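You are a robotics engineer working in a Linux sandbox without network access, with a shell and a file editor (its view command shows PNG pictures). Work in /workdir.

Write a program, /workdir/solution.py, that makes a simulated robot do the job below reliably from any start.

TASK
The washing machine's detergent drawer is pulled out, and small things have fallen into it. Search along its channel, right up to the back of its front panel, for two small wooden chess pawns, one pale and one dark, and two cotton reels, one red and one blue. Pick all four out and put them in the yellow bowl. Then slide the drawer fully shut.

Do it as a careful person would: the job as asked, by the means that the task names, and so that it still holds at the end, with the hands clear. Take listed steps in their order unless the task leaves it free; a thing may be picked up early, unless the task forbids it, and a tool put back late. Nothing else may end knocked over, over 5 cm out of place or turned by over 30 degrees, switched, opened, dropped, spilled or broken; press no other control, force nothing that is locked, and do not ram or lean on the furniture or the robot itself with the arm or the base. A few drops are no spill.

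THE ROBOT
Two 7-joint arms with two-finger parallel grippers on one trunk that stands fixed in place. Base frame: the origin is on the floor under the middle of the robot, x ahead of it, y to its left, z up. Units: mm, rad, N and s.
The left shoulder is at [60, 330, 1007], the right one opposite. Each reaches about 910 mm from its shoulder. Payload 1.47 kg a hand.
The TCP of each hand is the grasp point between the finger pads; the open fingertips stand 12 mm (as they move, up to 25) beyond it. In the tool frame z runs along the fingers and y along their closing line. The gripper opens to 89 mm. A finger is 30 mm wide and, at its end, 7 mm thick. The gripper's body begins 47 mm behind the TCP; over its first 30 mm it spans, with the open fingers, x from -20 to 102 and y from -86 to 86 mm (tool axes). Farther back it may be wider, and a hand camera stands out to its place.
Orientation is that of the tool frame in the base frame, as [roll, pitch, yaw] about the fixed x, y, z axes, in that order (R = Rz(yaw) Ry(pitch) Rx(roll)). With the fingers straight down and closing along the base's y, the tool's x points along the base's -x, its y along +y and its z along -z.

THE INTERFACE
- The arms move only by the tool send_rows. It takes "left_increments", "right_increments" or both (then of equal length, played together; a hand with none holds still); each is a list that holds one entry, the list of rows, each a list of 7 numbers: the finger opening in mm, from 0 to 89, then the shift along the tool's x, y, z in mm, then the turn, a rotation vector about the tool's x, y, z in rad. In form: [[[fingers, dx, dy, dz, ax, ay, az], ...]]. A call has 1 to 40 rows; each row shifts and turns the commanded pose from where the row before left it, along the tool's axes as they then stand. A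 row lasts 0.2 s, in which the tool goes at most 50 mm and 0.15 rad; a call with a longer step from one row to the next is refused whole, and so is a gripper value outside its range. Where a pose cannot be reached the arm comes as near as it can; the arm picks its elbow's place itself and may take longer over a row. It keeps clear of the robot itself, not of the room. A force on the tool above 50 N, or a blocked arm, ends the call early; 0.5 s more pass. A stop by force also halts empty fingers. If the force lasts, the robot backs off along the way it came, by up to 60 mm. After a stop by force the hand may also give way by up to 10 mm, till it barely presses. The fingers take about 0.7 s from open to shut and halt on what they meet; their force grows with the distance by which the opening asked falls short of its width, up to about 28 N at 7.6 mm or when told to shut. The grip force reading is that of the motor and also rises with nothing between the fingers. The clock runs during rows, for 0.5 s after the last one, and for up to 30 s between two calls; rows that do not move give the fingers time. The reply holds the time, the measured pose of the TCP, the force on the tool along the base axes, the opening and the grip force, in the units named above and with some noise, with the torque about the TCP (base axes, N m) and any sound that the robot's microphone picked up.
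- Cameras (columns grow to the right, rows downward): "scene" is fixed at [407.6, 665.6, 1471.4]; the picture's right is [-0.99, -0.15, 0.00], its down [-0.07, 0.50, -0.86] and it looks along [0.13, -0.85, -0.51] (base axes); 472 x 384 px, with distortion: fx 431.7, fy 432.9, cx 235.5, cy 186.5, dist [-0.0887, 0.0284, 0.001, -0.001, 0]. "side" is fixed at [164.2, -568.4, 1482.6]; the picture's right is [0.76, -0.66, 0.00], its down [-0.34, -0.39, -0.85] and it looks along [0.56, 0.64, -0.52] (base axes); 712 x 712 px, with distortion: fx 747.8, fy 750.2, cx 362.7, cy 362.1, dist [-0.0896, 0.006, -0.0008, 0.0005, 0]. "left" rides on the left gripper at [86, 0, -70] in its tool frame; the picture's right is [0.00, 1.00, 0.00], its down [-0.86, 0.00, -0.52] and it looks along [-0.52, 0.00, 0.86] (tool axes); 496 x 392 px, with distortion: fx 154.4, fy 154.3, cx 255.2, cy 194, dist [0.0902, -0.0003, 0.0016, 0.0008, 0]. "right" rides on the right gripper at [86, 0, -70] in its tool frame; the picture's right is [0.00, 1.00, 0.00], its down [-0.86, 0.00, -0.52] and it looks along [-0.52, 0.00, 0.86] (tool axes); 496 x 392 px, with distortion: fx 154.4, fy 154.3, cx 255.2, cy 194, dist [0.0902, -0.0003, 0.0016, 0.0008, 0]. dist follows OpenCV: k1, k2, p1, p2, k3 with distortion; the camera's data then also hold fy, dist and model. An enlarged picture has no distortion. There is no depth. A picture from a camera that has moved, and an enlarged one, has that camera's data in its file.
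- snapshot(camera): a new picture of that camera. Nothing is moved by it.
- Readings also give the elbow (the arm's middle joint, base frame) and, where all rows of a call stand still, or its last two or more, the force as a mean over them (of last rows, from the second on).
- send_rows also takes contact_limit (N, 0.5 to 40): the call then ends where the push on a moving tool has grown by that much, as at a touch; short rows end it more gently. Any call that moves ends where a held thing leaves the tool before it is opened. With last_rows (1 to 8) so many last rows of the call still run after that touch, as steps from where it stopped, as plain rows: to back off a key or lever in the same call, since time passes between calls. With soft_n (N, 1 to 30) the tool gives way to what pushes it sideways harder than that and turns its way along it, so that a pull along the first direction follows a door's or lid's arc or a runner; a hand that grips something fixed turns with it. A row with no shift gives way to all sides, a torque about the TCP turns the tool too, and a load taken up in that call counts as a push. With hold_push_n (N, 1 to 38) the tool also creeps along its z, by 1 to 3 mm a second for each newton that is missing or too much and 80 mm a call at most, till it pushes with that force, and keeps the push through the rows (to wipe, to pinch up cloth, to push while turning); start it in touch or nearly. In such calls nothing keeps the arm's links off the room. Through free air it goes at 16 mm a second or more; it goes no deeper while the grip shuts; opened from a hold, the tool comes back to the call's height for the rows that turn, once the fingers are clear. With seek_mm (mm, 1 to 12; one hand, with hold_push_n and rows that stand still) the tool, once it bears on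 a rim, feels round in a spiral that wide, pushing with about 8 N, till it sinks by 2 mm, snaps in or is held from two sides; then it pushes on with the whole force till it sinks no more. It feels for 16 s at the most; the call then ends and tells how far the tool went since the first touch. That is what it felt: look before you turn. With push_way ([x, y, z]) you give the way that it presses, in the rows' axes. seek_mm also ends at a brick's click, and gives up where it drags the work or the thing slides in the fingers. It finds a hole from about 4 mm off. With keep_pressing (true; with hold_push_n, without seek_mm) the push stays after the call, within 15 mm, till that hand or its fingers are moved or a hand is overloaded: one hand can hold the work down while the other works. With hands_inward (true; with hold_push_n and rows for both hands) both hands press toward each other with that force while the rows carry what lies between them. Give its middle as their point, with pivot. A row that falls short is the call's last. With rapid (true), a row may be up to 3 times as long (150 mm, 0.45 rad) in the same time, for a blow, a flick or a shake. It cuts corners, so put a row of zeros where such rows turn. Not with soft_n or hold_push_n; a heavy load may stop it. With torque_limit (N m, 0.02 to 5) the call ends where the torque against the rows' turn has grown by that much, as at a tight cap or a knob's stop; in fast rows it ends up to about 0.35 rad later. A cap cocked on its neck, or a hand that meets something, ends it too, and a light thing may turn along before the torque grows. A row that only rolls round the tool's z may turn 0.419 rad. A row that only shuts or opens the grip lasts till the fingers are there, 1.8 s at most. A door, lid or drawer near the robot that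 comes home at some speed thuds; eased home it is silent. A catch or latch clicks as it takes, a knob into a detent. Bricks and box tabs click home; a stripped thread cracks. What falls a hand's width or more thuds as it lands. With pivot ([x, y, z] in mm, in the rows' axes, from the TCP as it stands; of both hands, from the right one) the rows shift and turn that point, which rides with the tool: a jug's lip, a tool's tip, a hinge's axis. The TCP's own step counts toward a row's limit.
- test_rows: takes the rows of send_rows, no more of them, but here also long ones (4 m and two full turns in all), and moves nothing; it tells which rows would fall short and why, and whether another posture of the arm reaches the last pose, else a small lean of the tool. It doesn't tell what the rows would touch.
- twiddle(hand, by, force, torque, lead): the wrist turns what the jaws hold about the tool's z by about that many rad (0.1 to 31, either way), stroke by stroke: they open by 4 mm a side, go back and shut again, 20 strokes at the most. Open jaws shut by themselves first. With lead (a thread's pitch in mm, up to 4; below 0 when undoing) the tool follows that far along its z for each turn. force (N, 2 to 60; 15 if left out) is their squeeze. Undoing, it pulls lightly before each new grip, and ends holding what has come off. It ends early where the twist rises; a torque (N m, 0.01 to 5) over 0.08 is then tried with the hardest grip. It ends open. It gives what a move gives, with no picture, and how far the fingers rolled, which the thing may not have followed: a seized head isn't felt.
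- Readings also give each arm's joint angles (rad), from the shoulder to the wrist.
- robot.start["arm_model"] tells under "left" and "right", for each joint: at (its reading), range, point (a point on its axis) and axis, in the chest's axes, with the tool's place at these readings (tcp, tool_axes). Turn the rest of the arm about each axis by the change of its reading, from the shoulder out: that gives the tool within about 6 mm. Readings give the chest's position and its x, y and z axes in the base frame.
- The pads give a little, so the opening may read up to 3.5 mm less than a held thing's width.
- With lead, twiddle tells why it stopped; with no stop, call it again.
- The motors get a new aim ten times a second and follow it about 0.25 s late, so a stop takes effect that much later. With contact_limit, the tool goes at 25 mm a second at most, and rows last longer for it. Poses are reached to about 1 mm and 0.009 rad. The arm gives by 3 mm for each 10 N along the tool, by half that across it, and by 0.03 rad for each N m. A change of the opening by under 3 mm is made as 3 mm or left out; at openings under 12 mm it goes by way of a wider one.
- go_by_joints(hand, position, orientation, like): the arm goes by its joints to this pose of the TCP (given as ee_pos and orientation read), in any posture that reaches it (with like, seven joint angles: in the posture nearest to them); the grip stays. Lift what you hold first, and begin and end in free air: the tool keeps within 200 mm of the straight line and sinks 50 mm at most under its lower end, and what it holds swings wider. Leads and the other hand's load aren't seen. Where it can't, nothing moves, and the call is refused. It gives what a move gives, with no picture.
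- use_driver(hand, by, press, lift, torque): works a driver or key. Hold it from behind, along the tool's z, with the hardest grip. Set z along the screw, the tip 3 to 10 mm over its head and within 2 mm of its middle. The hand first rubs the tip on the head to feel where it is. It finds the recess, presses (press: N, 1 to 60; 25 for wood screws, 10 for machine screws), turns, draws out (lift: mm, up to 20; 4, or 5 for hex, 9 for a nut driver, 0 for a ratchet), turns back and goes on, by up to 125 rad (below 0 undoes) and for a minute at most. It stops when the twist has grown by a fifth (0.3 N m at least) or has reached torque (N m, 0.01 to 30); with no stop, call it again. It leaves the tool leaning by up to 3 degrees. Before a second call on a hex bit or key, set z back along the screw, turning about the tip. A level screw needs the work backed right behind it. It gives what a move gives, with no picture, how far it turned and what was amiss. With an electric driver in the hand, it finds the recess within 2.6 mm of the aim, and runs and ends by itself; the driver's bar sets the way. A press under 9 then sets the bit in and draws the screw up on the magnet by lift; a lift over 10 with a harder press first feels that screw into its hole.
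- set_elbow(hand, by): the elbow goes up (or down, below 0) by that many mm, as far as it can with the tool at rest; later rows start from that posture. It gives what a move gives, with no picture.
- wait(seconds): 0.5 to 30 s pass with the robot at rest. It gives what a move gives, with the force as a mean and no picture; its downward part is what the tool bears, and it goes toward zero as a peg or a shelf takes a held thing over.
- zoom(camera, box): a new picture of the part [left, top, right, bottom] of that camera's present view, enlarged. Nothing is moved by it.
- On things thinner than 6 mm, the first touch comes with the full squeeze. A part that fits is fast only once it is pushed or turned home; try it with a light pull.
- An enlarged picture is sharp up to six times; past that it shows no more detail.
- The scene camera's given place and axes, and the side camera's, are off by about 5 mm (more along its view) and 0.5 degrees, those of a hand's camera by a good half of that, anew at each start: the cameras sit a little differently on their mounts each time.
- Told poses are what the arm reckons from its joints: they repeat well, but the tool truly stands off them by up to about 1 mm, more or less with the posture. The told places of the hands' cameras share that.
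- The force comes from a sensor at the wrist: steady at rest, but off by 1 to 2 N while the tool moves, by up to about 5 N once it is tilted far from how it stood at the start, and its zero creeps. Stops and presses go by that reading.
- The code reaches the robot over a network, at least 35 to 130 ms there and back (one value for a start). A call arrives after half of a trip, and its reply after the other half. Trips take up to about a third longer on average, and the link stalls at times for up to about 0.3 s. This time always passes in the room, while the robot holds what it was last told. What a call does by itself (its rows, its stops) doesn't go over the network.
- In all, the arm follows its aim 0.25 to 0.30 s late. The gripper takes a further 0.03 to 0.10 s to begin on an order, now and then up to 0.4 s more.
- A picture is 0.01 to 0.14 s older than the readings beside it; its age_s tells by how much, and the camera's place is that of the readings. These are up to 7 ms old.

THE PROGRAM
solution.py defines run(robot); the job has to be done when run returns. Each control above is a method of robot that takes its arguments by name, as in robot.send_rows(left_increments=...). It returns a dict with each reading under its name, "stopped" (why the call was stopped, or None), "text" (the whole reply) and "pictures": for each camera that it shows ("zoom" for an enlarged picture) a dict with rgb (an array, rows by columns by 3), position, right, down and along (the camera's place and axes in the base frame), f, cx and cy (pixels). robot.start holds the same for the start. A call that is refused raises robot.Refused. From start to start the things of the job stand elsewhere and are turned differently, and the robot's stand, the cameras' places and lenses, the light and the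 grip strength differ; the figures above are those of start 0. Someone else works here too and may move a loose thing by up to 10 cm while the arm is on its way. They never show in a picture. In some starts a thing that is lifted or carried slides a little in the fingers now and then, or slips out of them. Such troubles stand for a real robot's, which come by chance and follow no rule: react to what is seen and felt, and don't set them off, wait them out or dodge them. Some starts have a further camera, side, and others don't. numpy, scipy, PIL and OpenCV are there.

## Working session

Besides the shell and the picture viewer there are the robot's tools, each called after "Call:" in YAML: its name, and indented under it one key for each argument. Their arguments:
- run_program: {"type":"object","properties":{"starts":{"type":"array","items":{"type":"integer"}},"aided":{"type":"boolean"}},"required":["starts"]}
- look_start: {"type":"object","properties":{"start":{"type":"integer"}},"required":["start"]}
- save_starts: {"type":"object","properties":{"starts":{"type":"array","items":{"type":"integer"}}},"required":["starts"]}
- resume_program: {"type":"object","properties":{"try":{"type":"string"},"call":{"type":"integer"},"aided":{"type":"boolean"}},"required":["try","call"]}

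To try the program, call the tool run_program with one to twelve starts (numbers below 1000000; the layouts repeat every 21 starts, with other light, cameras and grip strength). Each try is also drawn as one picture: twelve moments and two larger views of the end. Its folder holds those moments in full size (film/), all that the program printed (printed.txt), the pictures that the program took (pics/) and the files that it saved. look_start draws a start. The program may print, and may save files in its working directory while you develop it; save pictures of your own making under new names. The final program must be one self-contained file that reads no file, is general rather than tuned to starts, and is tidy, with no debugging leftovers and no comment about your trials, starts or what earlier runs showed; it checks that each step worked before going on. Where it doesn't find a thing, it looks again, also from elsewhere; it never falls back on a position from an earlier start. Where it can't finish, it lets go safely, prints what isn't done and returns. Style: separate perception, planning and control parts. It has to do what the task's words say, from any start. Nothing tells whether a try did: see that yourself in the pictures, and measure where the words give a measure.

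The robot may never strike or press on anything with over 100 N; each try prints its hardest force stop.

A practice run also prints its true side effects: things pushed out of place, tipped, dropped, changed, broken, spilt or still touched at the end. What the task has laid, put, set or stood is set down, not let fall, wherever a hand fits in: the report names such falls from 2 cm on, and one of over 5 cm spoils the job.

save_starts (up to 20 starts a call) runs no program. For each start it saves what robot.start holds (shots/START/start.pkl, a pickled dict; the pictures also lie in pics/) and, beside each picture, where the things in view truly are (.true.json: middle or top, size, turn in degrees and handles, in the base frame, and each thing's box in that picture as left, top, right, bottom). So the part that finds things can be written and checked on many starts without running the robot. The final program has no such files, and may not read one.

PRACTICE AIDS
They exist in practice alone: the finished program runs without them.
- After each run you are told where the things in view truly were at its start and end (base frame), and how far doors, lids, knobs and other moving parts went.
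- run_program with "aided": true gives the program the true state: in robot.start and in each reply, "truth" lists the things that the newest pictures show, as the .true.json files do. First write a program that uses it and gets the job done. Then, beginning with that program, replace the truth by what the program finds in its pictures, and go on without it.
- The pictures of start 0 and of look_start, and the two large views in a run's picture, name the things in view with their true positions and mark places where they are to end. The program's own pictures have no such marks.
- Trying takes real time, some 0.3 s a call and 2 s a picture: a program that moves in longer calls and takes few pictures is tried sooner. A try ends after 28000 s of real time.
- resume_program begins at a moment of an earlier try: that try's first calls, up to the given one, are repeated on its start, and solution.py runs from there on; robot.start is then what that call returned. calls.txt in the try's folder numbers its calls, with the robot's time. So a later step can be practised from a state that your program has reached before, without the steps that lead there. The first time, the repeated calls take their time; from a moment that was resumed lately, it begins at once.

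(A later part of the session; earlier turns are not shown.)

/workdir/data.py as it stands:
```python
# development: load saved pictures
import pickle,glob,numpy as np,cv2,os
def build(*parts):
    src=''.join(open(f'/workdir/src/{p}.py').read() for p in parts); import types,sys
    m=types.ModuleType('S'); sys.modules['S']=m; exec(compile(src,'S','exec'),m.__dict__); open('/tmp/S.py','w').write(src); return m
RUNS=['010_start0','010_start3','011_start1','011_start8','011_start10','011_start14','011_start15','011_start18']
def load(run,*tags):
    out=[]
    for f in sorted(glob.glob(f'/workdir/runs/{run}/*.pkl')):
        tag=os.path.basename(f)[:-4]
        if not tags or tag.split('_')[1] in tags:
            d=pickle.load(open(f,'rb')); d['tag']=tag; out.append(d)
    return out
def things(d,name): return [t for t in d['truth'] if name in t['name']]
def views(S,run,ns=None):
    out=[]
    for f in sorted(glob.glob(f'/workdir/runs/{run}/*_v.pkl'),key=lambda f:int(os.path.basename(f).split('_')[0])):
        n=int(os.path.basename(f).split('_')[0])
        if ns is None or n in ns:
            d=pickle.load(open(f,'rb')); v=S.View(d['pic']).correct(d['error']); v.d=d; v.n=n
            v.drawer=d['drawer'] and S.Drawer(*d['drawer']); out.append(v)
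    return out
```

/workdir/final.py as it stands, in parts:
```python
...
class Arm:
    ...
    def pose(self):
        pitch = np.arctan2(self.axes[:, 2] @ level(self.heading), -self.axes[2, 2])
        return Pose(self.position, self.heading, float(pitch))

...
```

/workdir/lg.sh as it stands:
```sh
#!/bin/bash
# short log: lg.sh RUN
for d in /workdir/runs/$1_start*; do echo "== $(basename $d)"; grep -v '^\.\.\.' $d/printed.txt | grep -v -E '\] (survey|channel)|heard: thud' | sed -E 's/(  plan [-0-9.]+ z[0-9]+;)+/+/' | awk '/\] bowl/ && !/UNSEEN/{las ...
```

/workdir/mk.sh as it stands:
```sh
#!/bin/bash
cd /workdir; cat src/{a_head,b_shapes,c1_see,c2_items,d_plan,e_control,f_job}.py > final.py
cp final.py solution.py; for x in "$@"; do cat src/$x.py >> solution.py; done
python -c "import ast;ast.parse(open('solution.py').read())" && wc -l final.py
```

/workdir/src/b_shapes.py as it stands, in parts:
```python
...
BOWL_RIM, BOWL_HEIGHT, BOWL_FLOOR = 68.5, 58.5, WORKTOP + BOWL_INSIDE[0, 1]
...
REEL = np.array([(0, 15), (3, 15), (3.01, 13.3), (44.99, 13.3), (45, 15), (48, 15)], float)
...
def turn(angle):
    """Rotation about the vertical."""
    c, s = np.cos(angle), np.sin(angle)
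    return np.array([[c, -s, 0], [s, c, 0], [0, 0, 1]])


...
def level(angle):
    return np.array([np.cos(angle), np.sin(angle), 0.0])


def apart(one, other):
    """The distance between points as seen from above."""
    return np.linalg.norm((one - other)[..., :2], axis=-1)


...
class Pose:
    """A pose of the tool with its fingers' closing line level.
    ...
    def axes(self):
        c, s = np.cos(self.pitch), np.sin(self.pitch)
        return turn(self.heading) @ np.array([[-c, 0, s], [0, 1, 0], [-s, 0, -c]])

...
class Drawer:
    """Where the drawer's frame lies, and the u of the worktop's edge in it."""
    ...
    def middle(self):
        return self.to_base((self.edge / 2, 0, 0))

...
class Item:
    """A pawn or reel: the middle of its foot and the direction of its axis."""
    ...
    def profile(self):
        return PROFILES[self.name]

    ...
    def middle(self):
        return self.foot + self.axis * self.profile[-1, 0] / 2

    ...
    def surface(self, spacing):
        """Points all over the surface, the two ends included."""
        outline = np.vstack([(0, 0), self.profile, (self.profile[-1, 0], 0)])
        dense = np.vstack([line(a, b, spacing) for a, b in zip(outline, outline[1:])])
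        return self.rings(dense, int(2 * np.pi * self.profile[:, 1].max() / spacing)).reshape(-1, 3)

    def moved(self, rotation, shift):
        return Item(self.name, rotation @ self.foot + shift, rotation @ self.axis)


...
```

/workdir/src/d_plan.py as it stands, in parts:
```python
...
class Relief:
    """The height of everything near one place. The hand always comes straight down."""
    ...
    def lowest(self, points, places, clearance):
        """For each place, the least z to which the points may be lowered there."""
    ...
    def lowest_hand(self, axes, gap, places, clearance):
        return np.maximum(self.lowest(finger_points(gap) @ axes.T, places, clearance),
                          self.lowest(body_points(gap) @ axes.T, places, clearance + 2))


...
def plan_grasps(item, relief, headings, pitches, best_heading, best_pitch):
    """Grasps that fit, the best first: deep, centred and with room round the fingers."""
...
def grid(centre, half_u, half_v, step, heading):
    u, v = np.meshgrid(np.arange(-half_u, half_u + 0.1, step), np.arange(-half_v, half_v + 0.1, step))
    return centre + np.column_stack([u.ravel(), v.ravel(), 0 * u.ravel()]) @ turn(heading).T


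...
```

```bash
cd /workdir && ./lg.sh 017
```

```text
== 017_start11
[30] right drawer [367.9 -62.5] -2.9 112.6 cal [-0.2  2.7 -1.7  1.4 -1.4  0. ]
[55] pick red reel h0 p25 c3.0 w30.0 b15.0 29.2
+[67]   set [339, -3, 940] low -0.9 p0.44 h0.02 29.2 [-0.5 -0.2  0.6]
[99] pick blue reel h38 p15 c3.0 w30.0 b9.0 29.6
+[111]   set [303, -10, 938] low -2.8 p0.26 h0.02 29.2 [-0.3  0.2  0.9]
[141] pick dark pawn h0 p5 c4.0 w18.0 b12.0 16.8
+[155]   set [329, -43, 944] low 5.4 p0.18 h-0.42 16.8 [-0.6 -0.2 -0.3]
[189] drag pale pawn
[234] JOG
[276] JOG
[318] JOG
[344] drag pale pawn
[368] pick pale pawn h-15 p20 c4.0 w18.0 b10.6 16.8
+[380]   set [350, -40, 966] low 28.8 p0.35 h-0.88 16.8 [-0.8 -0.3  0.9]
stopped in row 20
[389] bowl 37 [322, -14, 910] red[334,2,942]t3 blue[301,-11,941]t0 dark[328,-35,937]t0 pale[353,-11,927]t101 
[425]   shut gap 1.6 True
Done: both pawns and both reels are in the bowl, and the drawer is shut.
== 017_start12
[31] left drawer [315.3 110.7] -3.4 113.0 cal [-1.3  2.4 -1.8  0.4  2.3  0.5]
[57] pick red reel h-38 p15 c3.0 w30.0 b10.5 29.6
+[70]   set [324, -98, 941] low -0.4 p0.26 h0.24 29.6 [-0.7  0.1  1. ]
[102] PICK FAILED blue reel h38 p15 c3.0 w30.0 b9.0 36.8
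[126] pick dark pawn h0 p5 c4.0 w18.0 b12.0 16.8
+[140]   set [293, -108, 937] low -0.2 p0.09 h0.24 16.8 [0.1 0.  0.4]
[172] pick pale pawn h0 p0 c4.0 w18.0 b11.3 17.3
+[184]   set [295, -71, 937] low 0.0 p0.01 h-0.20 17.3 [ 0.1 -0.1  0.7]
[220] drag blue reel
[249] drag blue reel
[289] JOG
[312] pick blue reel h-30 p20 c2.0 w30.0 b8.2 29.6
+[325]   set [277, -90, 947] low 5.8 p0.35 h0.24 29.6 [-0.5 -0.2  1.2]
[333] bowl 35 [305, -91, 910] red[325,-100,941]t0 dark[295,-108,937]t0 pale[296,-73,937]t0 blue[278,-90,947]t2 
[369]   shut gap 0.8 True
Done: both pawns and both reels are in the bowl, and the drawer is shut.
== 017_start2
[32] left drawer [380.2  55.3] 1.0 112.8 cal [-0.8 -0.3  3.4 -0.4  1.6  0.7]
[57] pick red reel h-38 p15 c3.0 w30.0 b10.5 29.6
+[72]   set [425, -7, 944] low -0.8 p0.66 h-0.02 29.6 [-0.1  0.1  0.5]
[106] pick blue reel h38 p15 c3.0 w30.0 b9.0 29.6
+[120]   set [389, -10, 944] low -0.6 p0.57 h-0.02 29.6 [ 0.  -0.1  0.5]
[152] pick pale pawn h0 p10 c4.0 w18.0 b12.0 16.8
+[180]   set [436, 28, 968] low 26.7 p0.78 h0.43 16.8 [-0.4 -0.2  0.7]
[210] pick dark pawn h0 p10 c4.0 w18.0 b12.0 16.8
+[236]   set [438, 25, 961] low 20.5 p0.77 h0.43 16.8 [-0.1 -0.2 -0.1]
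[244] bowl 27 [408, -1, 910] red[414,-13,945]t44 blue[399,-9,941]t0 pale[416,18,937]t0 dark[431,19,941]t31 
[280]   shut gap 0.6 True
Done: both pawns and both reels are in the bowl, and the drawer is shut.
== 017_start4
[31] left drawer [341.1 132.2] 4.7 112.2 cal [ 1.2 -0.7  0.8  0.7 -1.7 -0.4]
[55] pick red reel h-38 p15 c3.0 w30.0 b10.5 29.6
+[69]   set [291, -53, 941] low 0.1 p0.26 h0.85 29.1 [-0.3  0.3  0.9]
[103] pick blue reel h38 p15 c3.0 w30.0 b9.0 29.6
+[116]   set [259, -56, 941] low 0.0 p0.26 h0.41 29.1 [-0.2  0.   0.3]
[147] pick dark pawn h0 p10 c4.0 w18.0 b12.6 16.9
+[161]   set [270, -15, 942] low 4.9 p0.18 h0.85 16.9 [-0.3 -0.5  0.9]
[192] pick pale pawn h0 p10 c4.0 w18.0 b11.1 16.9
+[205]   set [301, -15, 953] low 16.1 p0.18 h0.85 16.9 [-1.4 -0.7  0.8]
[213] bowl 27 [273, -42, 910] red[295,-52,942]t3 blue[258,-56,941]t0 dark[275,-17,937]t0 pale[279,-33,927]t101 
[250]   shut gap 2.3 True
[257]   shut gap 2.0 True
Done: both pawns and both reels are in the bowl, and the drawer is shut.
== 017_start5
[33] left drawer [350.9 105.2] 1.4 112.7 cal [ 0.1  0.8  5.3  0.1  1.4 -0.1]
[61] pick red reel h-38 p15 c3.0 w30.0 b9.0 29.5
+[76]   set [327, 41, 941] low -0.5 p0.27 h0.96 29.5 [ 0.3 -0.2 -0.9]
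[112] pick blue reel h38 p15 c3.0 w30.0 b10.5 29.5
+[124]   set [291, 44, 941] low -0.6 p0.27 h0.06 29.5 [ 0.1 -0.7 -0.4]
[157] pick pale pawn h0 p15 c4.0 w18.0 b10.8 16.8
+[172]   set [305, 80, 942] low 4.6 p0.26 h0.96 16.8 [ 0.4 -1.  -1.3]
[206] pick dark pawn h0 p10 c4.0 w18.0 b11.6 16.8
+[220]   set [338, 73, 950] low 13.4 p0.17 h0.96 16.8 [ 0.6 -0.5 -1.1]
[229] bowl 27 [309, 52, 910] red[327,41,941]t0 blue[291,44,941]t0 pale[308,75,939]t11 dark[327,64,941]t20 
[264]   shut gap 2.3 True
[271]   shut gap 2.2 True
Done: both pawns and both reels are in the bowl, and the drawer is shut.
== 017_start6
[32] right drawer [325.9  -9.1] -3.2 113.0 cal [-0.7  1.5 -0.9 -1.2 -0.2  0.8]
[59] pick red reel h-38 p15 c3.0 w30.0 b10.5 29.7
+[76]   set [517, -37, 944] low -1.0 p0.86 h-0.46 29.7 [-0.9  1.6  2.1]
[112] pick blue reel h38 p15 c3.0 w30.0 b9.0 29.7
+[129]   set [491, -62, 944] low -0.5 p0.66 h-0.02 29.7 [-0.5  2.2  2. ]
[162] pick pale pawn h0 p5 c4.0 w18.0 b12.0 16.7
+[179]   set [466, -43, 952] low 11.0 p0.69 h-0.01 16.7 [-0.2  2.   3.1]
[214] pick dark pawn h0 p10 c4.0 w18.0 b12.0 16.7
+[230]   set [510, -8, 959] low 18.2 p0.68 h-0.01 16.7 [-0.5  1.9  2.5]
[239] bowl 27 [493, -40, 910] red[495,-26,932]t90 blue[501,-60,941]t0 pale[471,-44,937]t0 dark[509,-14,941]t25 
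[276]   shut gap 0.8 True
Done: both pawns and both reels are in the bowl, and the drawer is shut.
== 017_start7
[30] left drawer [293.5 177.9] 4.8 112.0 cal [-3.6 -0.6 -0.4  2.6 -0.1 -1.9]
[58] pick blue reel h38 p15 c3.0 w30.0 b10.5 29.6
+[74]   set [421, -197, 944] low 0.2 p0.46 h0.33 29.1 [ 0.4 -0.1  0.9]
[106] pick red reel h-38 p15 c3.0 w30.0 b10.5 29.6
+[128]   set [379, -192, 941] low -0.9 p0.36 h0.33 29.6 [0.4 0.1 0.5]
[160] pick dark pawn h0 p10 c4.0 w18.0 b12.0 16.9
+[176]   set [402, -153, 953] low 14.3 p0.37 h0.33 16.9 [ 0.1  0.2 -0.1]
[207] pick pale pawn h0 p5 c4.0 w18.0 b12.0 16.9
+[219]   NOT THERE left [10.4  2.5  0.8] 0.1
+[225]   NOT THERE left [  3.  -25.1  11.4] -0.29
+[231]   NOT THERE left [ 2.7 -7.7 14.6] 0.2
+[241]   NOT THERE left [ -2.1 -48.4   0.3] 0.0
+[246]   NOT THERE left [ -9.3 -36.1   0.3] -0.29
[248]   set [411, -209, 985] low 46.0 p0.32 h0.02 16.9 [ 0.1  0.  -0.2]
[255] bowl 27 [401, -190, 910] blue[406,-192,943]t57 red[382,-192,941]t0 dark[400,-162,940]t20 pale[391,-215,927]t101 
[291]   shut gap 3.6 True
[299]   shut gap 3.8 True
Done: both pawns and both reels are in the bowl, and the drawer is shut.
== 017_start9
[29] left drawer [312.3  56.9] -6.3 112.4 cal [ 0.9 -0.3  0.6  1.6  0.8  0.1]
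[57] pick red reel h-38 p15 c3.0 w30.0 b10.5 29.5
+[72]   set [425, -10, 944] low -0.7 p0.56 h0.32 29.2 [-0.4  0.   0.1]
[104] pick blue reel h38 p15 c3.0 w30.0 b10.5 29.5
+[118]   set [384, -21, 942] low -0.3 p0.36 h-0.13 29.5 [-0.9  0.8  0.3]
[148] pick pale pawn h0 p10 c4.0 w18.0 b12.0 16.8
+[162]   set [382, 22, 953] low 14.2 p0.37 h-0.13 16.8 [-0.8  0.2 -0.2]
[193] pick dark pawn h0 p5 c4.0 w18.0 b12.0 16.8
+[207]   set [399, 23, 965] low 24.0 p0.49 h0.32 16.8 [-0.5 -0.1 -0.6]
[215] bowl 27 [402, -8, 910] red[426,-6,941]t0 blue[386,-20,941]t0 pale[387,11,937]t0 dark[406,13,940]t19 
[249]   shut gap 0.5 True
Done: both pawns and both reels are in the bowl, and the drawer is shut.
```

```bash
cd /workdir; grep -v '^\.\.\.' runs/017_start7/printed.txt | cut -c1-200 | tail -24; grep -v '^\.\.\.' runs/017_start2/printed.txt | cut -c1-250 | grep -E 'plan|bowl'; ls runs/017_start7 | grep -v pkl; awk '{print}' runs/017_start7/calls.txt | sed -n '1,3p;140,182p' | cut -c1-150
```

```text
[58] pick blue reel h38 p15 c3.0 w30.0 b10.5 29.6
  plan -0.8 z966;  plan -1.2 z966;[74]   set [421, -197, 944] low 0.2 p0.46 h0.33 29.1 [ 0.4 -0.1  0.9]
[81] bowl 12 [400, -191, 910] blue[422,-195,943]t9 
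[88] channel 14 112.0 red[74,-30,784]t0 pale[31,-24,780]t0 dark[31,25,780]t0
[106] pick red reel h-38 p15 c3.0 w30.0 b10.5 29.6
  plan 1.4 z966;  plan 1.7 z966;  plan 2.2 z966;  plan 2.0 z966;[128]   set [379, -192, 941] low -0.9 p0.36 h0.33 29.6 [0.4 0.1 0.5]
[136] bowl 17 [400, -190, 910] blue[425,-195,944]t14 red[382,-191,941]t0 
[143] channel 19 112.0 pale[32,-25,780]t0 dark[31,25,780]t0
[160] pick dark pawn h0 p10 c4.0 w18.0 b12.0 16.9
  plan 32.6 z977;  plan 31.2 z976;[176]   set [402, -153, 953] low 14.3 p0.37 h0.33 16.9 [ 0.1  0.2 -0.1]
[183] bowl 22 [399, -190, 910] blue[404,-191,943]t57 red[381,-191,941]t0 dark[399,-162,940]t21 
[190] channel 24 112.0 pale[31,-26,780]t0
[207] pick pale pawn h0 p5 c4.0 w18.0 b12.0 16.9
  plan 25.9 z980;  plan 24.3 z974;[219]   NOT THERE left [10.4  2.5  0.8] 0.1
  plan 25.9 z980;  plan 26.7 z981;[225]   NOT THERE left [  3.  -25.1  11.4] -0.29
  plan 28.3 z982;  plan 27.5 z982;[231]   NOT THERE left [ 2.7 -7.7 14.6] 0.2
  plan 31.1 z980;  plan 28.9 z979;  plan 31.9 z980;  plan 29.8 z978;[241]   NOT THERE left [ -2.1 -48.4   0.3] 0.0
  plan 31.9 z980;  plan 32.0 z988;[246]   NOT THERE left [ -9.3 -36.1   0.3] -0.29
[248]   set [411, -209, 985] low 46.0 p0.32 h0.02 16.9 [ 0.1  0.  -0.2]
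[255] bowl 27 [401, -190, 910] blue[406,-192,943]t57 red[382,-192,941]t0 dark[400,-162,940]t20 pale[391,-215,927]t101 
[266] channel 31 112.0 
[291]   shut gap 3.6 True
[299]   shut gap 3.8 True
Done: both pawns and both reels are in the bowl, and the drawer is shut.
  plan -1.6 z965;[72]   set [425, -7, 944] low -0.8 p0.66 h-0.02 29.6 [-0.1  0.1  0.5]
[80] bowl 12 [408, -1, 910] red[430,-5,941]t0 
  plan 1.4 z965;  plan 9.5 z969;[120]   set [389, -10, 944] low -0.6 p0.57 h-0.02 29.6 [ 0.  -0.1  0.5]
[128] bowl 17 [408, -1, 910] red[414,-5,944]t49 blue[400,-9,941]t0 
  plan 22.5 z973;  plan 20.5 z968;  plan 22.5 z973;  plan 23.3 z975;  plan 26.6 z973;  plan 24.3 z970;[180]   set [436, 28, 968] low 26.7 p0.78 h0.43 16.8 [-0.4 -0.2  0.7]
[188] bowl 22 [408, -1, 910] red[415,-9,945]t45 blue[400,-10,941]t0 pale[427,19,941]t26 
  plan 22.2 z972;  plan 25.5 z973;  plan 24.7 z978;  plan 25.5 z972;  plan 25.8 z975;  plan 25.5 z972;[236]   set [438, 25, 961] low 20.5 p0.77 h0.43 16.8 [-0.1 -0.2 -0.1]
[244] bowl 27 [408, -1, 910] red[414,-13,945]t44 blue[399,-9,941]t0 pale[416,18,937]t0 dark[431,19,941]t31 
Done: both pawns and both reels are in the bowl, and the drawer is shut.
calls.txt
film
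film.png
pics
printed.txt
solution.py
1 1.8 s send_rows
2 1.9 s zoom
3 6.0 s send_rows
140 209.9 s test_rows
141 210.0 s test_rows
142 210.0 s test_rows
143 210.1 s test_rows
144 210.1 s test_rows
145 210.2 s test_rows
146 210.3 s test_rows
147 210.3 s test_rows
148 210.4 s test_rows
149 210.4 s test_rows
150 210.5 s test_rows
151 215.9 s send_rows
152 215.9 s zoom
153 217.7 s send_rows
154 218.5 s send_rows
155 219.3 s send_rows
156 221.4 s send_rows
157 222.2 s send_rows
158 223.2 s send_rows
159 224.2 s send_rows
160 225.2 s send_rows
161 227.0 s send_rows
162 227.8 s send_rows
163 228.8 s send_rows
164 229.8 s send_rows
165 230.6 s send_rows
166 232.1 s send_rows
167 232.9 s send_rows
168 234.5 s send_rows
169 236.8 s send_rows
170 238.2 s send_rows
171 239.2 s send_rows
172 240.0 s send_rows
173 240.8 s send_rows
174 241.8 s send_rows
175 243.0 s send_rows
176 244.0 s send_rows
177 245.0 s send_rows
178 245.8 s send_rows
179 248.4 s send_rows
180 250.0 s send_rows
181 250.8 s send_rows
182 250.9 s test_rows
```

```bash
cd /workdir && sed -n '/---- putting them/,/---- the end/p' src/f_job.py; sed -n '/^def plan_setting_down/,/^def grid/p' src/d_plan.py
```

```text
    # ---- putting them in the bowl ------------------------------------------

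    def least_pitch(self, point, heading, first):
        """The least pitch, from first on, at which the hand gets down to a point on the worktop, or None."""
        for pitch in np.arange(first, 1.25, 0.1):
            pose = Pose(point, heading, pitch)
            if self.arm.reaches(pose.at_height(WORKTOP + 130), pose.at_height(WORKTOP + 35)):
                return float(pitch)
        return None

    def ways_into_bowl(self, pitch):
        """The hand's orientations that reach into the bowl, and the spots of its floor that they reach."""
        outward = bearing(self.bowl - self.arm.shoulder)
        for beyond in (42, 15, -12):
            ways = []
            for swing in (0.35, 0.8, 1.25):
                heading = outward + swing * self.arm.side
                pitch = self.least_pitch(self.bowl + beyond * level(outward), heading, pitch)
                if pitch is None or (ways and pitch > ways[0].pitch + 0.25):
                    break
                ways.append(Pose(self.bowl, heading, pitch))
            if ways:
                spots = grid(self.bowl, 45, 45, 3, outward)
                return ways, spots[(apart(spots, self.bowl) < 46) & ((spots - self.bowl) @ level(outward) <= beyond)]
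            pitch = 0.8
        raise Trouble("the bowl is out of reach")

    def hover_over_bowl(self, grasp):
        """Carry the item over the bowl and see that the bowl is still there. Returns the ways in, if it is held."""
        arm = self.arm
        inland = self.drawer.edge + 30 - self.drawer.to_own(arm.position)[0]
        if inland > 0:
            arm.move(arm.pose.shifted(inland * level(self.drawer.heading)), speed=100)
        for _ in range(4):
            if not self.still_holding():
                return None
            ways, spots = self.ways_into_bowl(grasp.pose.pitch)
            near_side = self.bowl - 12 * level(ways[0].heading)
            arm.move(lifted(replace(ways[0], position=near_side), grasp.width, self.held), speed=100)
            if not self.still_holding():
                return None
            bowl = find_bowl([self.eye.look(self.bowl + BOWL_HEIGHT * UP, 110)], self.bowl, 30)
            if bowl is not None and apart(bowl, self.bowl) < 25:
                shift = bowl - self.bowl
                if np.linalg.norm(shift) > 4:
                    self.bowl_is_at(bowl)
                    spots = spots + shift
                return ways, spots
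            self.look_into_bowl()
        raise Trouble("the bowl is not where it was seen")

    def set_in_bowl(self, grasp):
        """Lower the held item till it rests on a free spot of the bowl, and let go. Returns whether it did."""
        arm, plan = self.arm, self.hover_over_bowl(grasp)
        if plan is None:
            return False
        ways, spots = plan
        relief = Relief(self.bowl, self.drawer, self.bowl, self.contents.values())
        outward = level(bearing(self.bowl - arm.shoulder))
        dislike = 0.25 * np.abs(apart(spots, self.bowl) - 22) - 0.08 * (spots - self.bowl) @ outward
        for leeway in (7, 9, 12, 16, 22, np.inf):
            _, pose = min((plan_setting_down(self.held, grasp.width + 6, way, spots, dislike, relief) for way in ways),
                          key=lambda plan: plan[0])
            arm.go(lifted(pose, grasp.width, self.held), speed=100, within=1.5)
            if self.still_holding():
                arm.move(pose.shifted(-6 * UP), speed=20, touch=3)
            if not self.still_holding() or arm.position[2] < pose.position[2] + leeway:
                break
            dislike = dislike + 30 * (apart(spots, pose.position + pose.axes @ self.held.middle) < 14)
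            self.rise()
        if self.held:
            self.contents[self.held.name] = self.held.moved(arm.axes, arm.position)
        self.let_go()
        return True

    def let_go(self):
        self.held = None
        self.arm.grip(min(self.arm.gap + 7, 89.0))
        self.rise()

    # ---- the end -----------------------------------------------------------
def plan_setting_down(held, release_gap, orientation, spots, dislike, relief):
    """The best of the spots for the held item, which is given in the tool frame.

    Returns its cost, which is mostly how far the item could still sink, and the tool's pose.
    """
    item = held.moved(orientation.axes, np.zeros(3))
    points, places = item.surface(3.0), spots - item.middle
    rest = relief.lowest(points, places, 0.0)
    z = np.maximum(rest, relief.lowest_hand(orientation.axes, release_gap, places, 2.0))
    crowding = sum(np.minimum(relief.lowest(points, places, room) - 2 - rest, 15) for room in (2.0, 5.0))
    cost = z + points[:, 2].min() - BOWL_FLOOR + 0.3 * (z - rest) + 0.2 * crowding + dislike
    k = np.argmin(cost)
    return cost[k], replace(orientation, position=np.append(places[k, :2], z[k]))


def grid(centre, half_u, half_v, step, heading):
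```

```bash
cd /workdir && cat > solution.py <<'E'
def run(robot):
    print(robot.start["text"][:1500])
E
ls runs/017_start7/film
```

```text
00_0s.png
01_24s.png
02_43s.png
03_67s.png
04_85s.png
05_106s.png
06_128s.png
07_154s.png
08_181s.png
09_228s.png
10_268s.png
11_304s.png
```

Call:
resume_program:
  try: "017_start7"
  call: 158

```text
start 7: the program ran to its end; ended at 223 s after 0 calls; force stops 0; side effects: chess pawn is still touched; picture: runs/018_start7/film.png
truly, at the start (base frame, mm): chess pawn middle [295.0, 151.0, 780.0], turned -85.0 degrees; cereal bowl middle [677.0, 18.0, 940.0], turned 125.0 degrees; chess pawn middle [291.0, 201.0, 780.0], turned -85.0 degrees; cotton reel middle [338.0, 150.0, 784.0], turned -85.0 degrees; cotton reel middle [333.0, 210.0, 784.0], turned -85.0 degrees; detergent drawer middle [291.0, 179.0, 780.0], slid to 130.0 (shut 0.0, open 130.0)
truly, at the end (base frame, mm): chess pawn middle [706.0, 33.0, 996.0], turned -75.0 degrees; cereal bowl middle [677.0, 20.0, 940.0], turned 126.0 degrees; chess pawn middle [674.0, 48.0, 941.0], turned -88.0 degrees; cotton reel middle [658.0, 17.0, 941.0], turned -32.0 degrees; cotton reel middle [699.0, 19.0, 941.0], turned -125.0 degrees; detergent drawer middle [291.0, 179.0, 780.0], slid to 130.0 (shut 0.0, open 130.0); reed sticks box middle [947.0, 180.0, 1216.0], turned -85.0 degrees; laundry capsule middle [485.0, -422.0, 944.0], turned -85.0 degrees; laundry capsule middle [489.0, -472.0, 944.0], turned -85.0 degrees; spiky plant middle [956.0, 284.0, 1211.0], turned -85.0 degrees; laundry capsule middle [485.0, -422.0, 924.0], turned -85.0 degrees; washing machine delay button middle [388.0, -4.0, 752.0], slid to -0.0 (shut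 0.0, open 2.0); laundry capsule tub middle [510.0, -445.0, 952.0], turned -85.0 degrees; plant feed bottle middle [1007.0, 188.0, 1266.0], turned -85.0 degrees; washing machine speed button middle [394.0, -68.0, 752.0], slid to -0.0 (shut 0.0, open 2.0); fabric softener bottle middle [621.0, -389.0, 1045.0], turned -95.0 degrees
truly, parts that move: detergent drawer slides from 0 (shut) to 130 (open) mm: 130 at the start, 130 to 130 on the way, 130 at the end; washing machine delay button slides from 0 (shut) to 2 (open) mm: -0 at the start, -0 to -0 on the way, -0 at the end; washing machine speed button slides from 0 (shut) to 2 (open) mm: -0 at the start, -0 to -0 on the way, -0 at the end; washing machine start button slides from 0 (shut) to 2 (open) mm: -0 at the start, -0 to -0 on the way, -0 at the end; washer door turns from 0 (shut) to 125 (open) degrees: 0 at the start, 0 to 0 on the way, 0 at the end; washing machine programme dial turns from 0 (shut) to 315 (open) degrees: 0 at the start, 0 to 0 on the way, 0 at the end
time: 223.2
left_ee_pos: [703.7, 29.7, 1013.1]
left_orientation: [-3.14, 0.37, -2.885]
left_contact_force: [0.4, 0.1, -0.4]
left_ft_torque: [-0.02, 0.05, 0.0]
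left_finger_gap: 16.9
left_finger_force: 28.2
left_joint angles: [3.061, -1.108, -1.625, 1.016, -1.492, 1.628, -1.965]
left_elbow: [326.8, 299.0, 1135.0]
left hand out of reach, approached as far as the arm can: row 2 (row 2: joint 1 at its end (1 is at the shoulder); short by 8.0 mm and 0.087 rad)
right_ee_pos: [289.7, -379.8, 1282.6]
right_orientation: [3.14, 0.002, 2.539]
right_contact_force: [-0.3, -0.2, -0.4]
right_ft_torque: [0.03, -0.06, -0.01]
right_finger_gap: 88.9
right_finger_force: 0.0
right_joint angles: [0.513, -0.572, -0.328, 1.538, -0.209, 2.14, -2.419]
right_elbow: [-32.9, -402.1, 1280.0]
left joints allow a turn about the tool's z of: [1.047, -4.887]
chest position: [-0.0, 0.0, 1006.9]
chest axes: [[1.0, 0.0, 0.0], [0.0, 1.0, 0.0], [0.0, 0.0, 1.0]]
```

```bash
cd /workdir && ./mk.sh z_dev && python - <<'E'
import pickle,numpy as np
s=pickle.load(open('shots/7/start.pkl','rb'))
for h in ('left','right'):
    m=s['arm_model'][h]
    for k,v in m.items(): print(h,k,np.round(v,3).tolist())
print([k for k in s])
E
```

```text
1292 final.py
left at [1.206, -0.774, -0.41, 1.886, -0.314, 1.965, -2.366]
left range [[-3.054, 3.054], [-2.025, 2.059], [-3.054, 3.054], [-0.052, 3.159], [-3.054, 3.054], [-1.658, 3.107], [-3.054, 3.054]]
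left point [[60.0, 330.0, 0.0], [60.0, 330.0, 0.0], [-13.1, 521.4, 209.5], [18.7, 496.7, 243.1], [238.8, 311.1, 444.2], [238.8, 311.1, 444.2], [293.6, 257.8, 347.6]]
left axis [[0.0, 0.0, -1.0], [0.934, 0.357, 0.0], [0.249, -0.653, -0.715], [0.755, 0.593, -0.279], [-0.654, 0.65, -0.388], [0.703, 0.711, 0.006], [-0.008, -0.001, 1.0]]Traceback (most recent call last):
  File "<stdin>", line 5, in <module>
    return _wrapfunc(a, 'round', decimals=decimals, out=out)
    return _wrapit(obj, method, *args, **kwds)
    result = getattr(arr, method)(*args, **kwds)
numpy._core._exceptions._UFuncOutputCastingError: Cannot cast ufunc 'multiply' output from dtype('float64') to dtype('bool') with casting rule 'same_kind'
```

```bash
cd /workdir && python - <<'E'
p='src/d_plan.py'; s=open(p).read()
old=s[s.index("def plan_setting_down("):s.index("def grid(")]
s=s.replace(old,'''def place_in_bowl(item, contents, bowl, heading):
    """Where an item should go so that the fingers fit in for the rest: pawns in one file, reels in another."""
    ahead = -1 if any(other.profile is item.profile for other in contents) else 1
    return bowl + turn(heading) @ ((17 * ahead, 17, 0) if item.profile is REEL else (15 * ahead, -25, 0))


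def plan_setting_down(held, release_gap, ways, wanted, relief, blocked):
    """Poses that set the held item down in the bowl, the lowest and roomiest first.

    The item is given in the tool frame, the ways are poses over the bowl's middle,
    and blocked lists (spot, height) where the hand has stopped short before.
    """
    plans = []
    for way in ways:
        spots = grid(way.position, 42, 42, 3, way.heading)
        spots = spots[apart(spots, way.position) < 43]
        item = held.moved(way.axes, np.zeros(3))
        points, places = item.surface(3.0), spots - item.middle
        rest = relief.lowest(points, places, 0.0)
        z = np.maximum(rest, relief.lowest_hand(way.axes, release_gap, places, 2.0))
        height = z + points[:, 2].min() - BOWL_FLOOR
        for spot, least in blocked:
            height = np.maximum(height, least * (apart(spots, spot) < 13))
        crowding = sum(np.minimum(relief.lowest(points, places, room) - 2 - rest, 15) for room in (2.0, 5.0))
        cost = (height + 0.3 * (z - rest) + 0.1 * crowding + 0.6 * apart(spots, wanted)
                + 6 * way.pitch + 20 * (1 - item.axis[2]) * held_upright(held))
        ahead = (spots - way.position) @ level(way.heading)
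        for k in {np.argmin(cost + 1000 * (ahead > reach)) for reach in (45, 10, -12)}:
            plans.append((cost[k], replace(way, position=np.append(places[k, :2], z[k]))))
    return [pose for _, pose in sorted(plans, key=lambda plan: plan[0])]


''')
s=s.replace("20 * (1 - item.axis[2]) * held_upright(held))","20 * min(1 - abs(item.axis[2]), abs(item.axis[2])))")
open(p,'w').write(s)
E
cat > t6.py <<'E'
from data import *
import time,itertools
S=build('a_head','b_shapes','c1_see','c2_items','d_plan')
D=S.Drawer(np.zeros(3),0.0,112.5); bowl=np.array([400.,0,910])
pos={'red reel':(74,-30),'blue reel':(74,30),'pale pawn':(31,-25),'dark pawn':(31,25)}
for order in (['pale pawn','dark pawn','red reel','blue reel'],['red reel','blue reel','pale pawn','dark pawn'],['pale pawn','red reel','blue reel','dark pawn']):
  for least in (0,0.2,0.4,0.6,0.8,1.0):
    items={n:S.Item(n,np.array([*p,760.]),S.UP) for n,p in pos.items()}; cont=[]; out=[]; t=time.time()
    for n in order:
        it=items[n]
        g=S.plan_grasps(it,S.Relief(it.middle,D,bowl,items.values()),np.radians(np.arange(-90,91,7.5)),np.radians(np.arange(-10,46,5)),0.0,np.clip(least,0.15,0.6))[0]
        del items[n]
        held=it.moved(g.pose.axes.T,-g.pose.axes.T@g.pose.position)
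        ways=[S.Pose(bowl,h,least+e) for h in (0,0.45) for e in (0,0.1,0.2)]
        w=S.place_in_bowl(it,cont,bowl,0.0)
        p=S.plan_setting_down(held,g.width+6,ways,w,S.Relief(bowl,D,bowl,cont),[])[0]
        a=held.moved(p.axes,p.position); low=a.surface(3)[:,2].min()-917; tilt=np.arccos(a.axis[2])
        m=a.middle+S.level(p.heading)*(p.pitch-g.pose.pitch)*12
        r=S.apart(m,bowl); lim=38-it.profile[0,1]
        if r>lim+3: m=bowl+(m-bowl)*(lim+3)/r
        cont.append(S.Item(n,np.array([m[0],m[1],917.]),S.UP))
        out.append(f"{n[:4]} g{np.degrees(g.pose.heading):.0f}/{g.pose.pitch:.2f} b{g.bite:.0f} ({a.middle[0]-400:.0f},{a.middle[1]:.0f}) h{p.heading} t{tilt:.2f} LOW {low:.0f}")
    print(least,' | '.join(out),f'{time.time()-t:.0f}s')
  print()
E
python t6.py
```

```text
0 pale g0/0.09 b12 (13,-20) h0.45 t0.09 LOW -0 | dark g0/0.09 b12 (-15,-21) h0 t0.09 LOW 2 | red  g-38/0.26 b9 (15,17) h0.45 t0.26 LOW -0 | blue g38/0.26 b9 (-18,18) h0 t0.06 LOW 3 1s
0.2 pale g0/0.09 b12 (13,-20) h0.45 t0.11 LOW 0 | dark g0/0.09 b12 (-18,-19) h0.45 t0.21 LOW 0 | red  g-38/0.26 b9 (12,21) h0 t0.06 LOW 2 | blue g38/0.26 b9 (-18,21) h0 t0.06 LOW 6 1s
0.4 pale g0/0.09 b12 (15,-21) h0 t0.31 LOW -0 | dark g0/0.09 b12 (-14,-20) h0.45 t0.31 LOW 0 | red  g-38/0.26 b9 (15,18) h0 t0.24 LOW 0 | blue g38/0.26 b9 (-18,18) h0 t0.24 LOW 0 1s
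0.6 pale g0/0.09 b12 (15,-24) h0 t0.51 LOW 1 | dark g0/0.09 b12 (-15,-11) h0.45 t0.51 LOW 0 | red  g-38/0.26 b9 (12,23) h0.45 t0.34 LOW 0 | blue g38/0.26 b9 (-23,19) h0.45 t0.34 LOW 14 1s
0.8 pale g0/0.09 b12 (15,-21) h0 t0.71 LOW 5 | dark g0/0.09 b12 (-11,-5) h0.45 t0.71 LOW 5 | red  g-38/0.26 b9 (22,24) h0.45 t0.54 LOW 7 | blue g38/0.26 b9 (-21,16) h0.45 t0.54 LOW 16 1s
1.0 pale g0/0.09 b12 (15,-24) h0 t0.91 LOW 18 | dark g0/0.09 b12 (-6,-12) h0 t0.91 LOW 20 | red  g-38/0.26 b9 (27,21) h0 t0.74 LOW 12 | blue g38/0.26 b9 (-21,6) h0 t0.74 LOW 20 1s

0 red  g-38/0.26 b9 (15,17) h0.45 t0.26 LOW -0 | blue g38/0.26 b9 (-21,10) h0.45 t0.16 LOW 0 | pale g0/0.09 b12 (12,-27) h0 t0.11 LOW 4 | dark g0/0.09 b12 (-7,-33) h0.45 t0.09 LOW 19 1s
0.2 red  g-38/0.26 b9 (16,15) h0.45 t0.06 LOW 0 | blue g38/0.26 b9 (-18,15) h0 t0.06 LOW 2 | pale g0/0.09 b12 (10,-28) h0.45 t0.11 LOW 5 | dark g0/0.09 b12 (-19,-29) h0.45 t0.11 LOW 14 1s
0.4 red  g-38/0.26 b9 (16,15) h0.45 t0.14 LOW 0 | blue g38/0.26 b9 (-17,15) h0.45 t0.14 LOW 0 | pale g0/0.09 b12 (12,-27) h0 t0.31 LOW 3 | dark g0/0.09 b12 (-15,-27) h0 t0.31 LOW 7 1s
0.6 red  g-38/0.26 b9 (15,17) h0.45 t0.34 LOW 0 | blue g38/0.26 b9 (-19,18) h0.45 t0.34 LOW 3 | pale g0/0.09 b12 (15,-27) h0 t0.51 LOW 5 | dark g0/0.09 b12 (-15,-24) h0.45 t0.51 LOW 11 1s
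0.8 red  g-38/0.26 b9 (15,17) h0.45 t0.54 LOW -0 | blue g38/0.26 b9 (-21,3) h0 t0.54 LOW 9 | pale g0/0.09 b12 (18,-33) h0 t0.71 LOW 17 | dark g0/0.09 b12 (1,-36) h0.45 t0.71 LOW 26 1s
1.0 red  g-38/0.26 b9 (15,17) h0.45 t0.74 LOW 9 | blue g38/0.26 b9 (-21,18) h0 t0.74 LOW 30 | pale g0/0.09 b12 (15,-27) h0 t0.91 LOW 20 | dark g0/0.09 b12 (-10,-21) h0.45 t0.91 LOW 25 1s

0 pale g0/0.09 b12 (13,-20) h0.45 t0.09 LOW -0 | red  g-38/0.26 b9 (15,17) h0.45 t0.26 LOW -0 | blue g38/0.26 b9 (-21,10) h0.45 t0.16 LOW 0 | dark g0/0.09 b12 (-7,-33) h0.45 t0.09 LOW 15 1s
0.2 pale g0/0.09 b12 (13,-20) h0.45 t0.11 LOW 0 | red  g-38/0.26 b9 (12,21) h0 t0.06 LOW 2 | blue g38/0.26 b9 (-19,11) h0.45 t0.06 LOW 0 | dark g0/0.09 b12 (-7,-33) h0.45 t0.11 LOW 14 1s
0.4 pale g0/0.09 b12 (15,-21) h0 t0.31 LOW -0 | red  g-38/0.26 b9 (15,18) h0 t0.24 LOW 0 | blue g38/0.26 b9 (-17,15) h0.45 t0.14 LOW 0 | dark g0/0.09 b12 (-15,-27) h0 t0.31 LOW 7 1s
0.6 pale g0/0.09 b12 (15,-24) h0 t0.51 LOW 1 | red  g-38/0.26 b9 (15,18) h0 t0.34 LOW -0 | blue g38/0.26 b9 (-20,14) h0.45 t0.34 LOW 2 | dark g0/0.09 b12 (-15,-27) h0 t0.51 LOW 10 1s
0.8 pale g0/0.09 b12 (15,-21) h0 t0.71 LOW 5 | red  g-38/0.26 b9 (15,18) h0 t0.54 LOW -0 | blue g38/0.26 b9 (-20,14) h0.45 t0.54 LOW 12 | dark g0/0.09 b12 (-7,-27) h0.45 t0.71 LOW 18 1s
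1.0 pale g0/0.09 b12 (15,-24) h0 t0.91 LOW 18 | red  g-38/0.26 b9 (18,18) h0 t0.74 LOW 9 | blue g38/0.26 b9 (-21,15) h0 t0.74 LOW 28 | dark g0/0.09 b12 (-8,-24) h0.45 t0.91 LOW 25 1s
```

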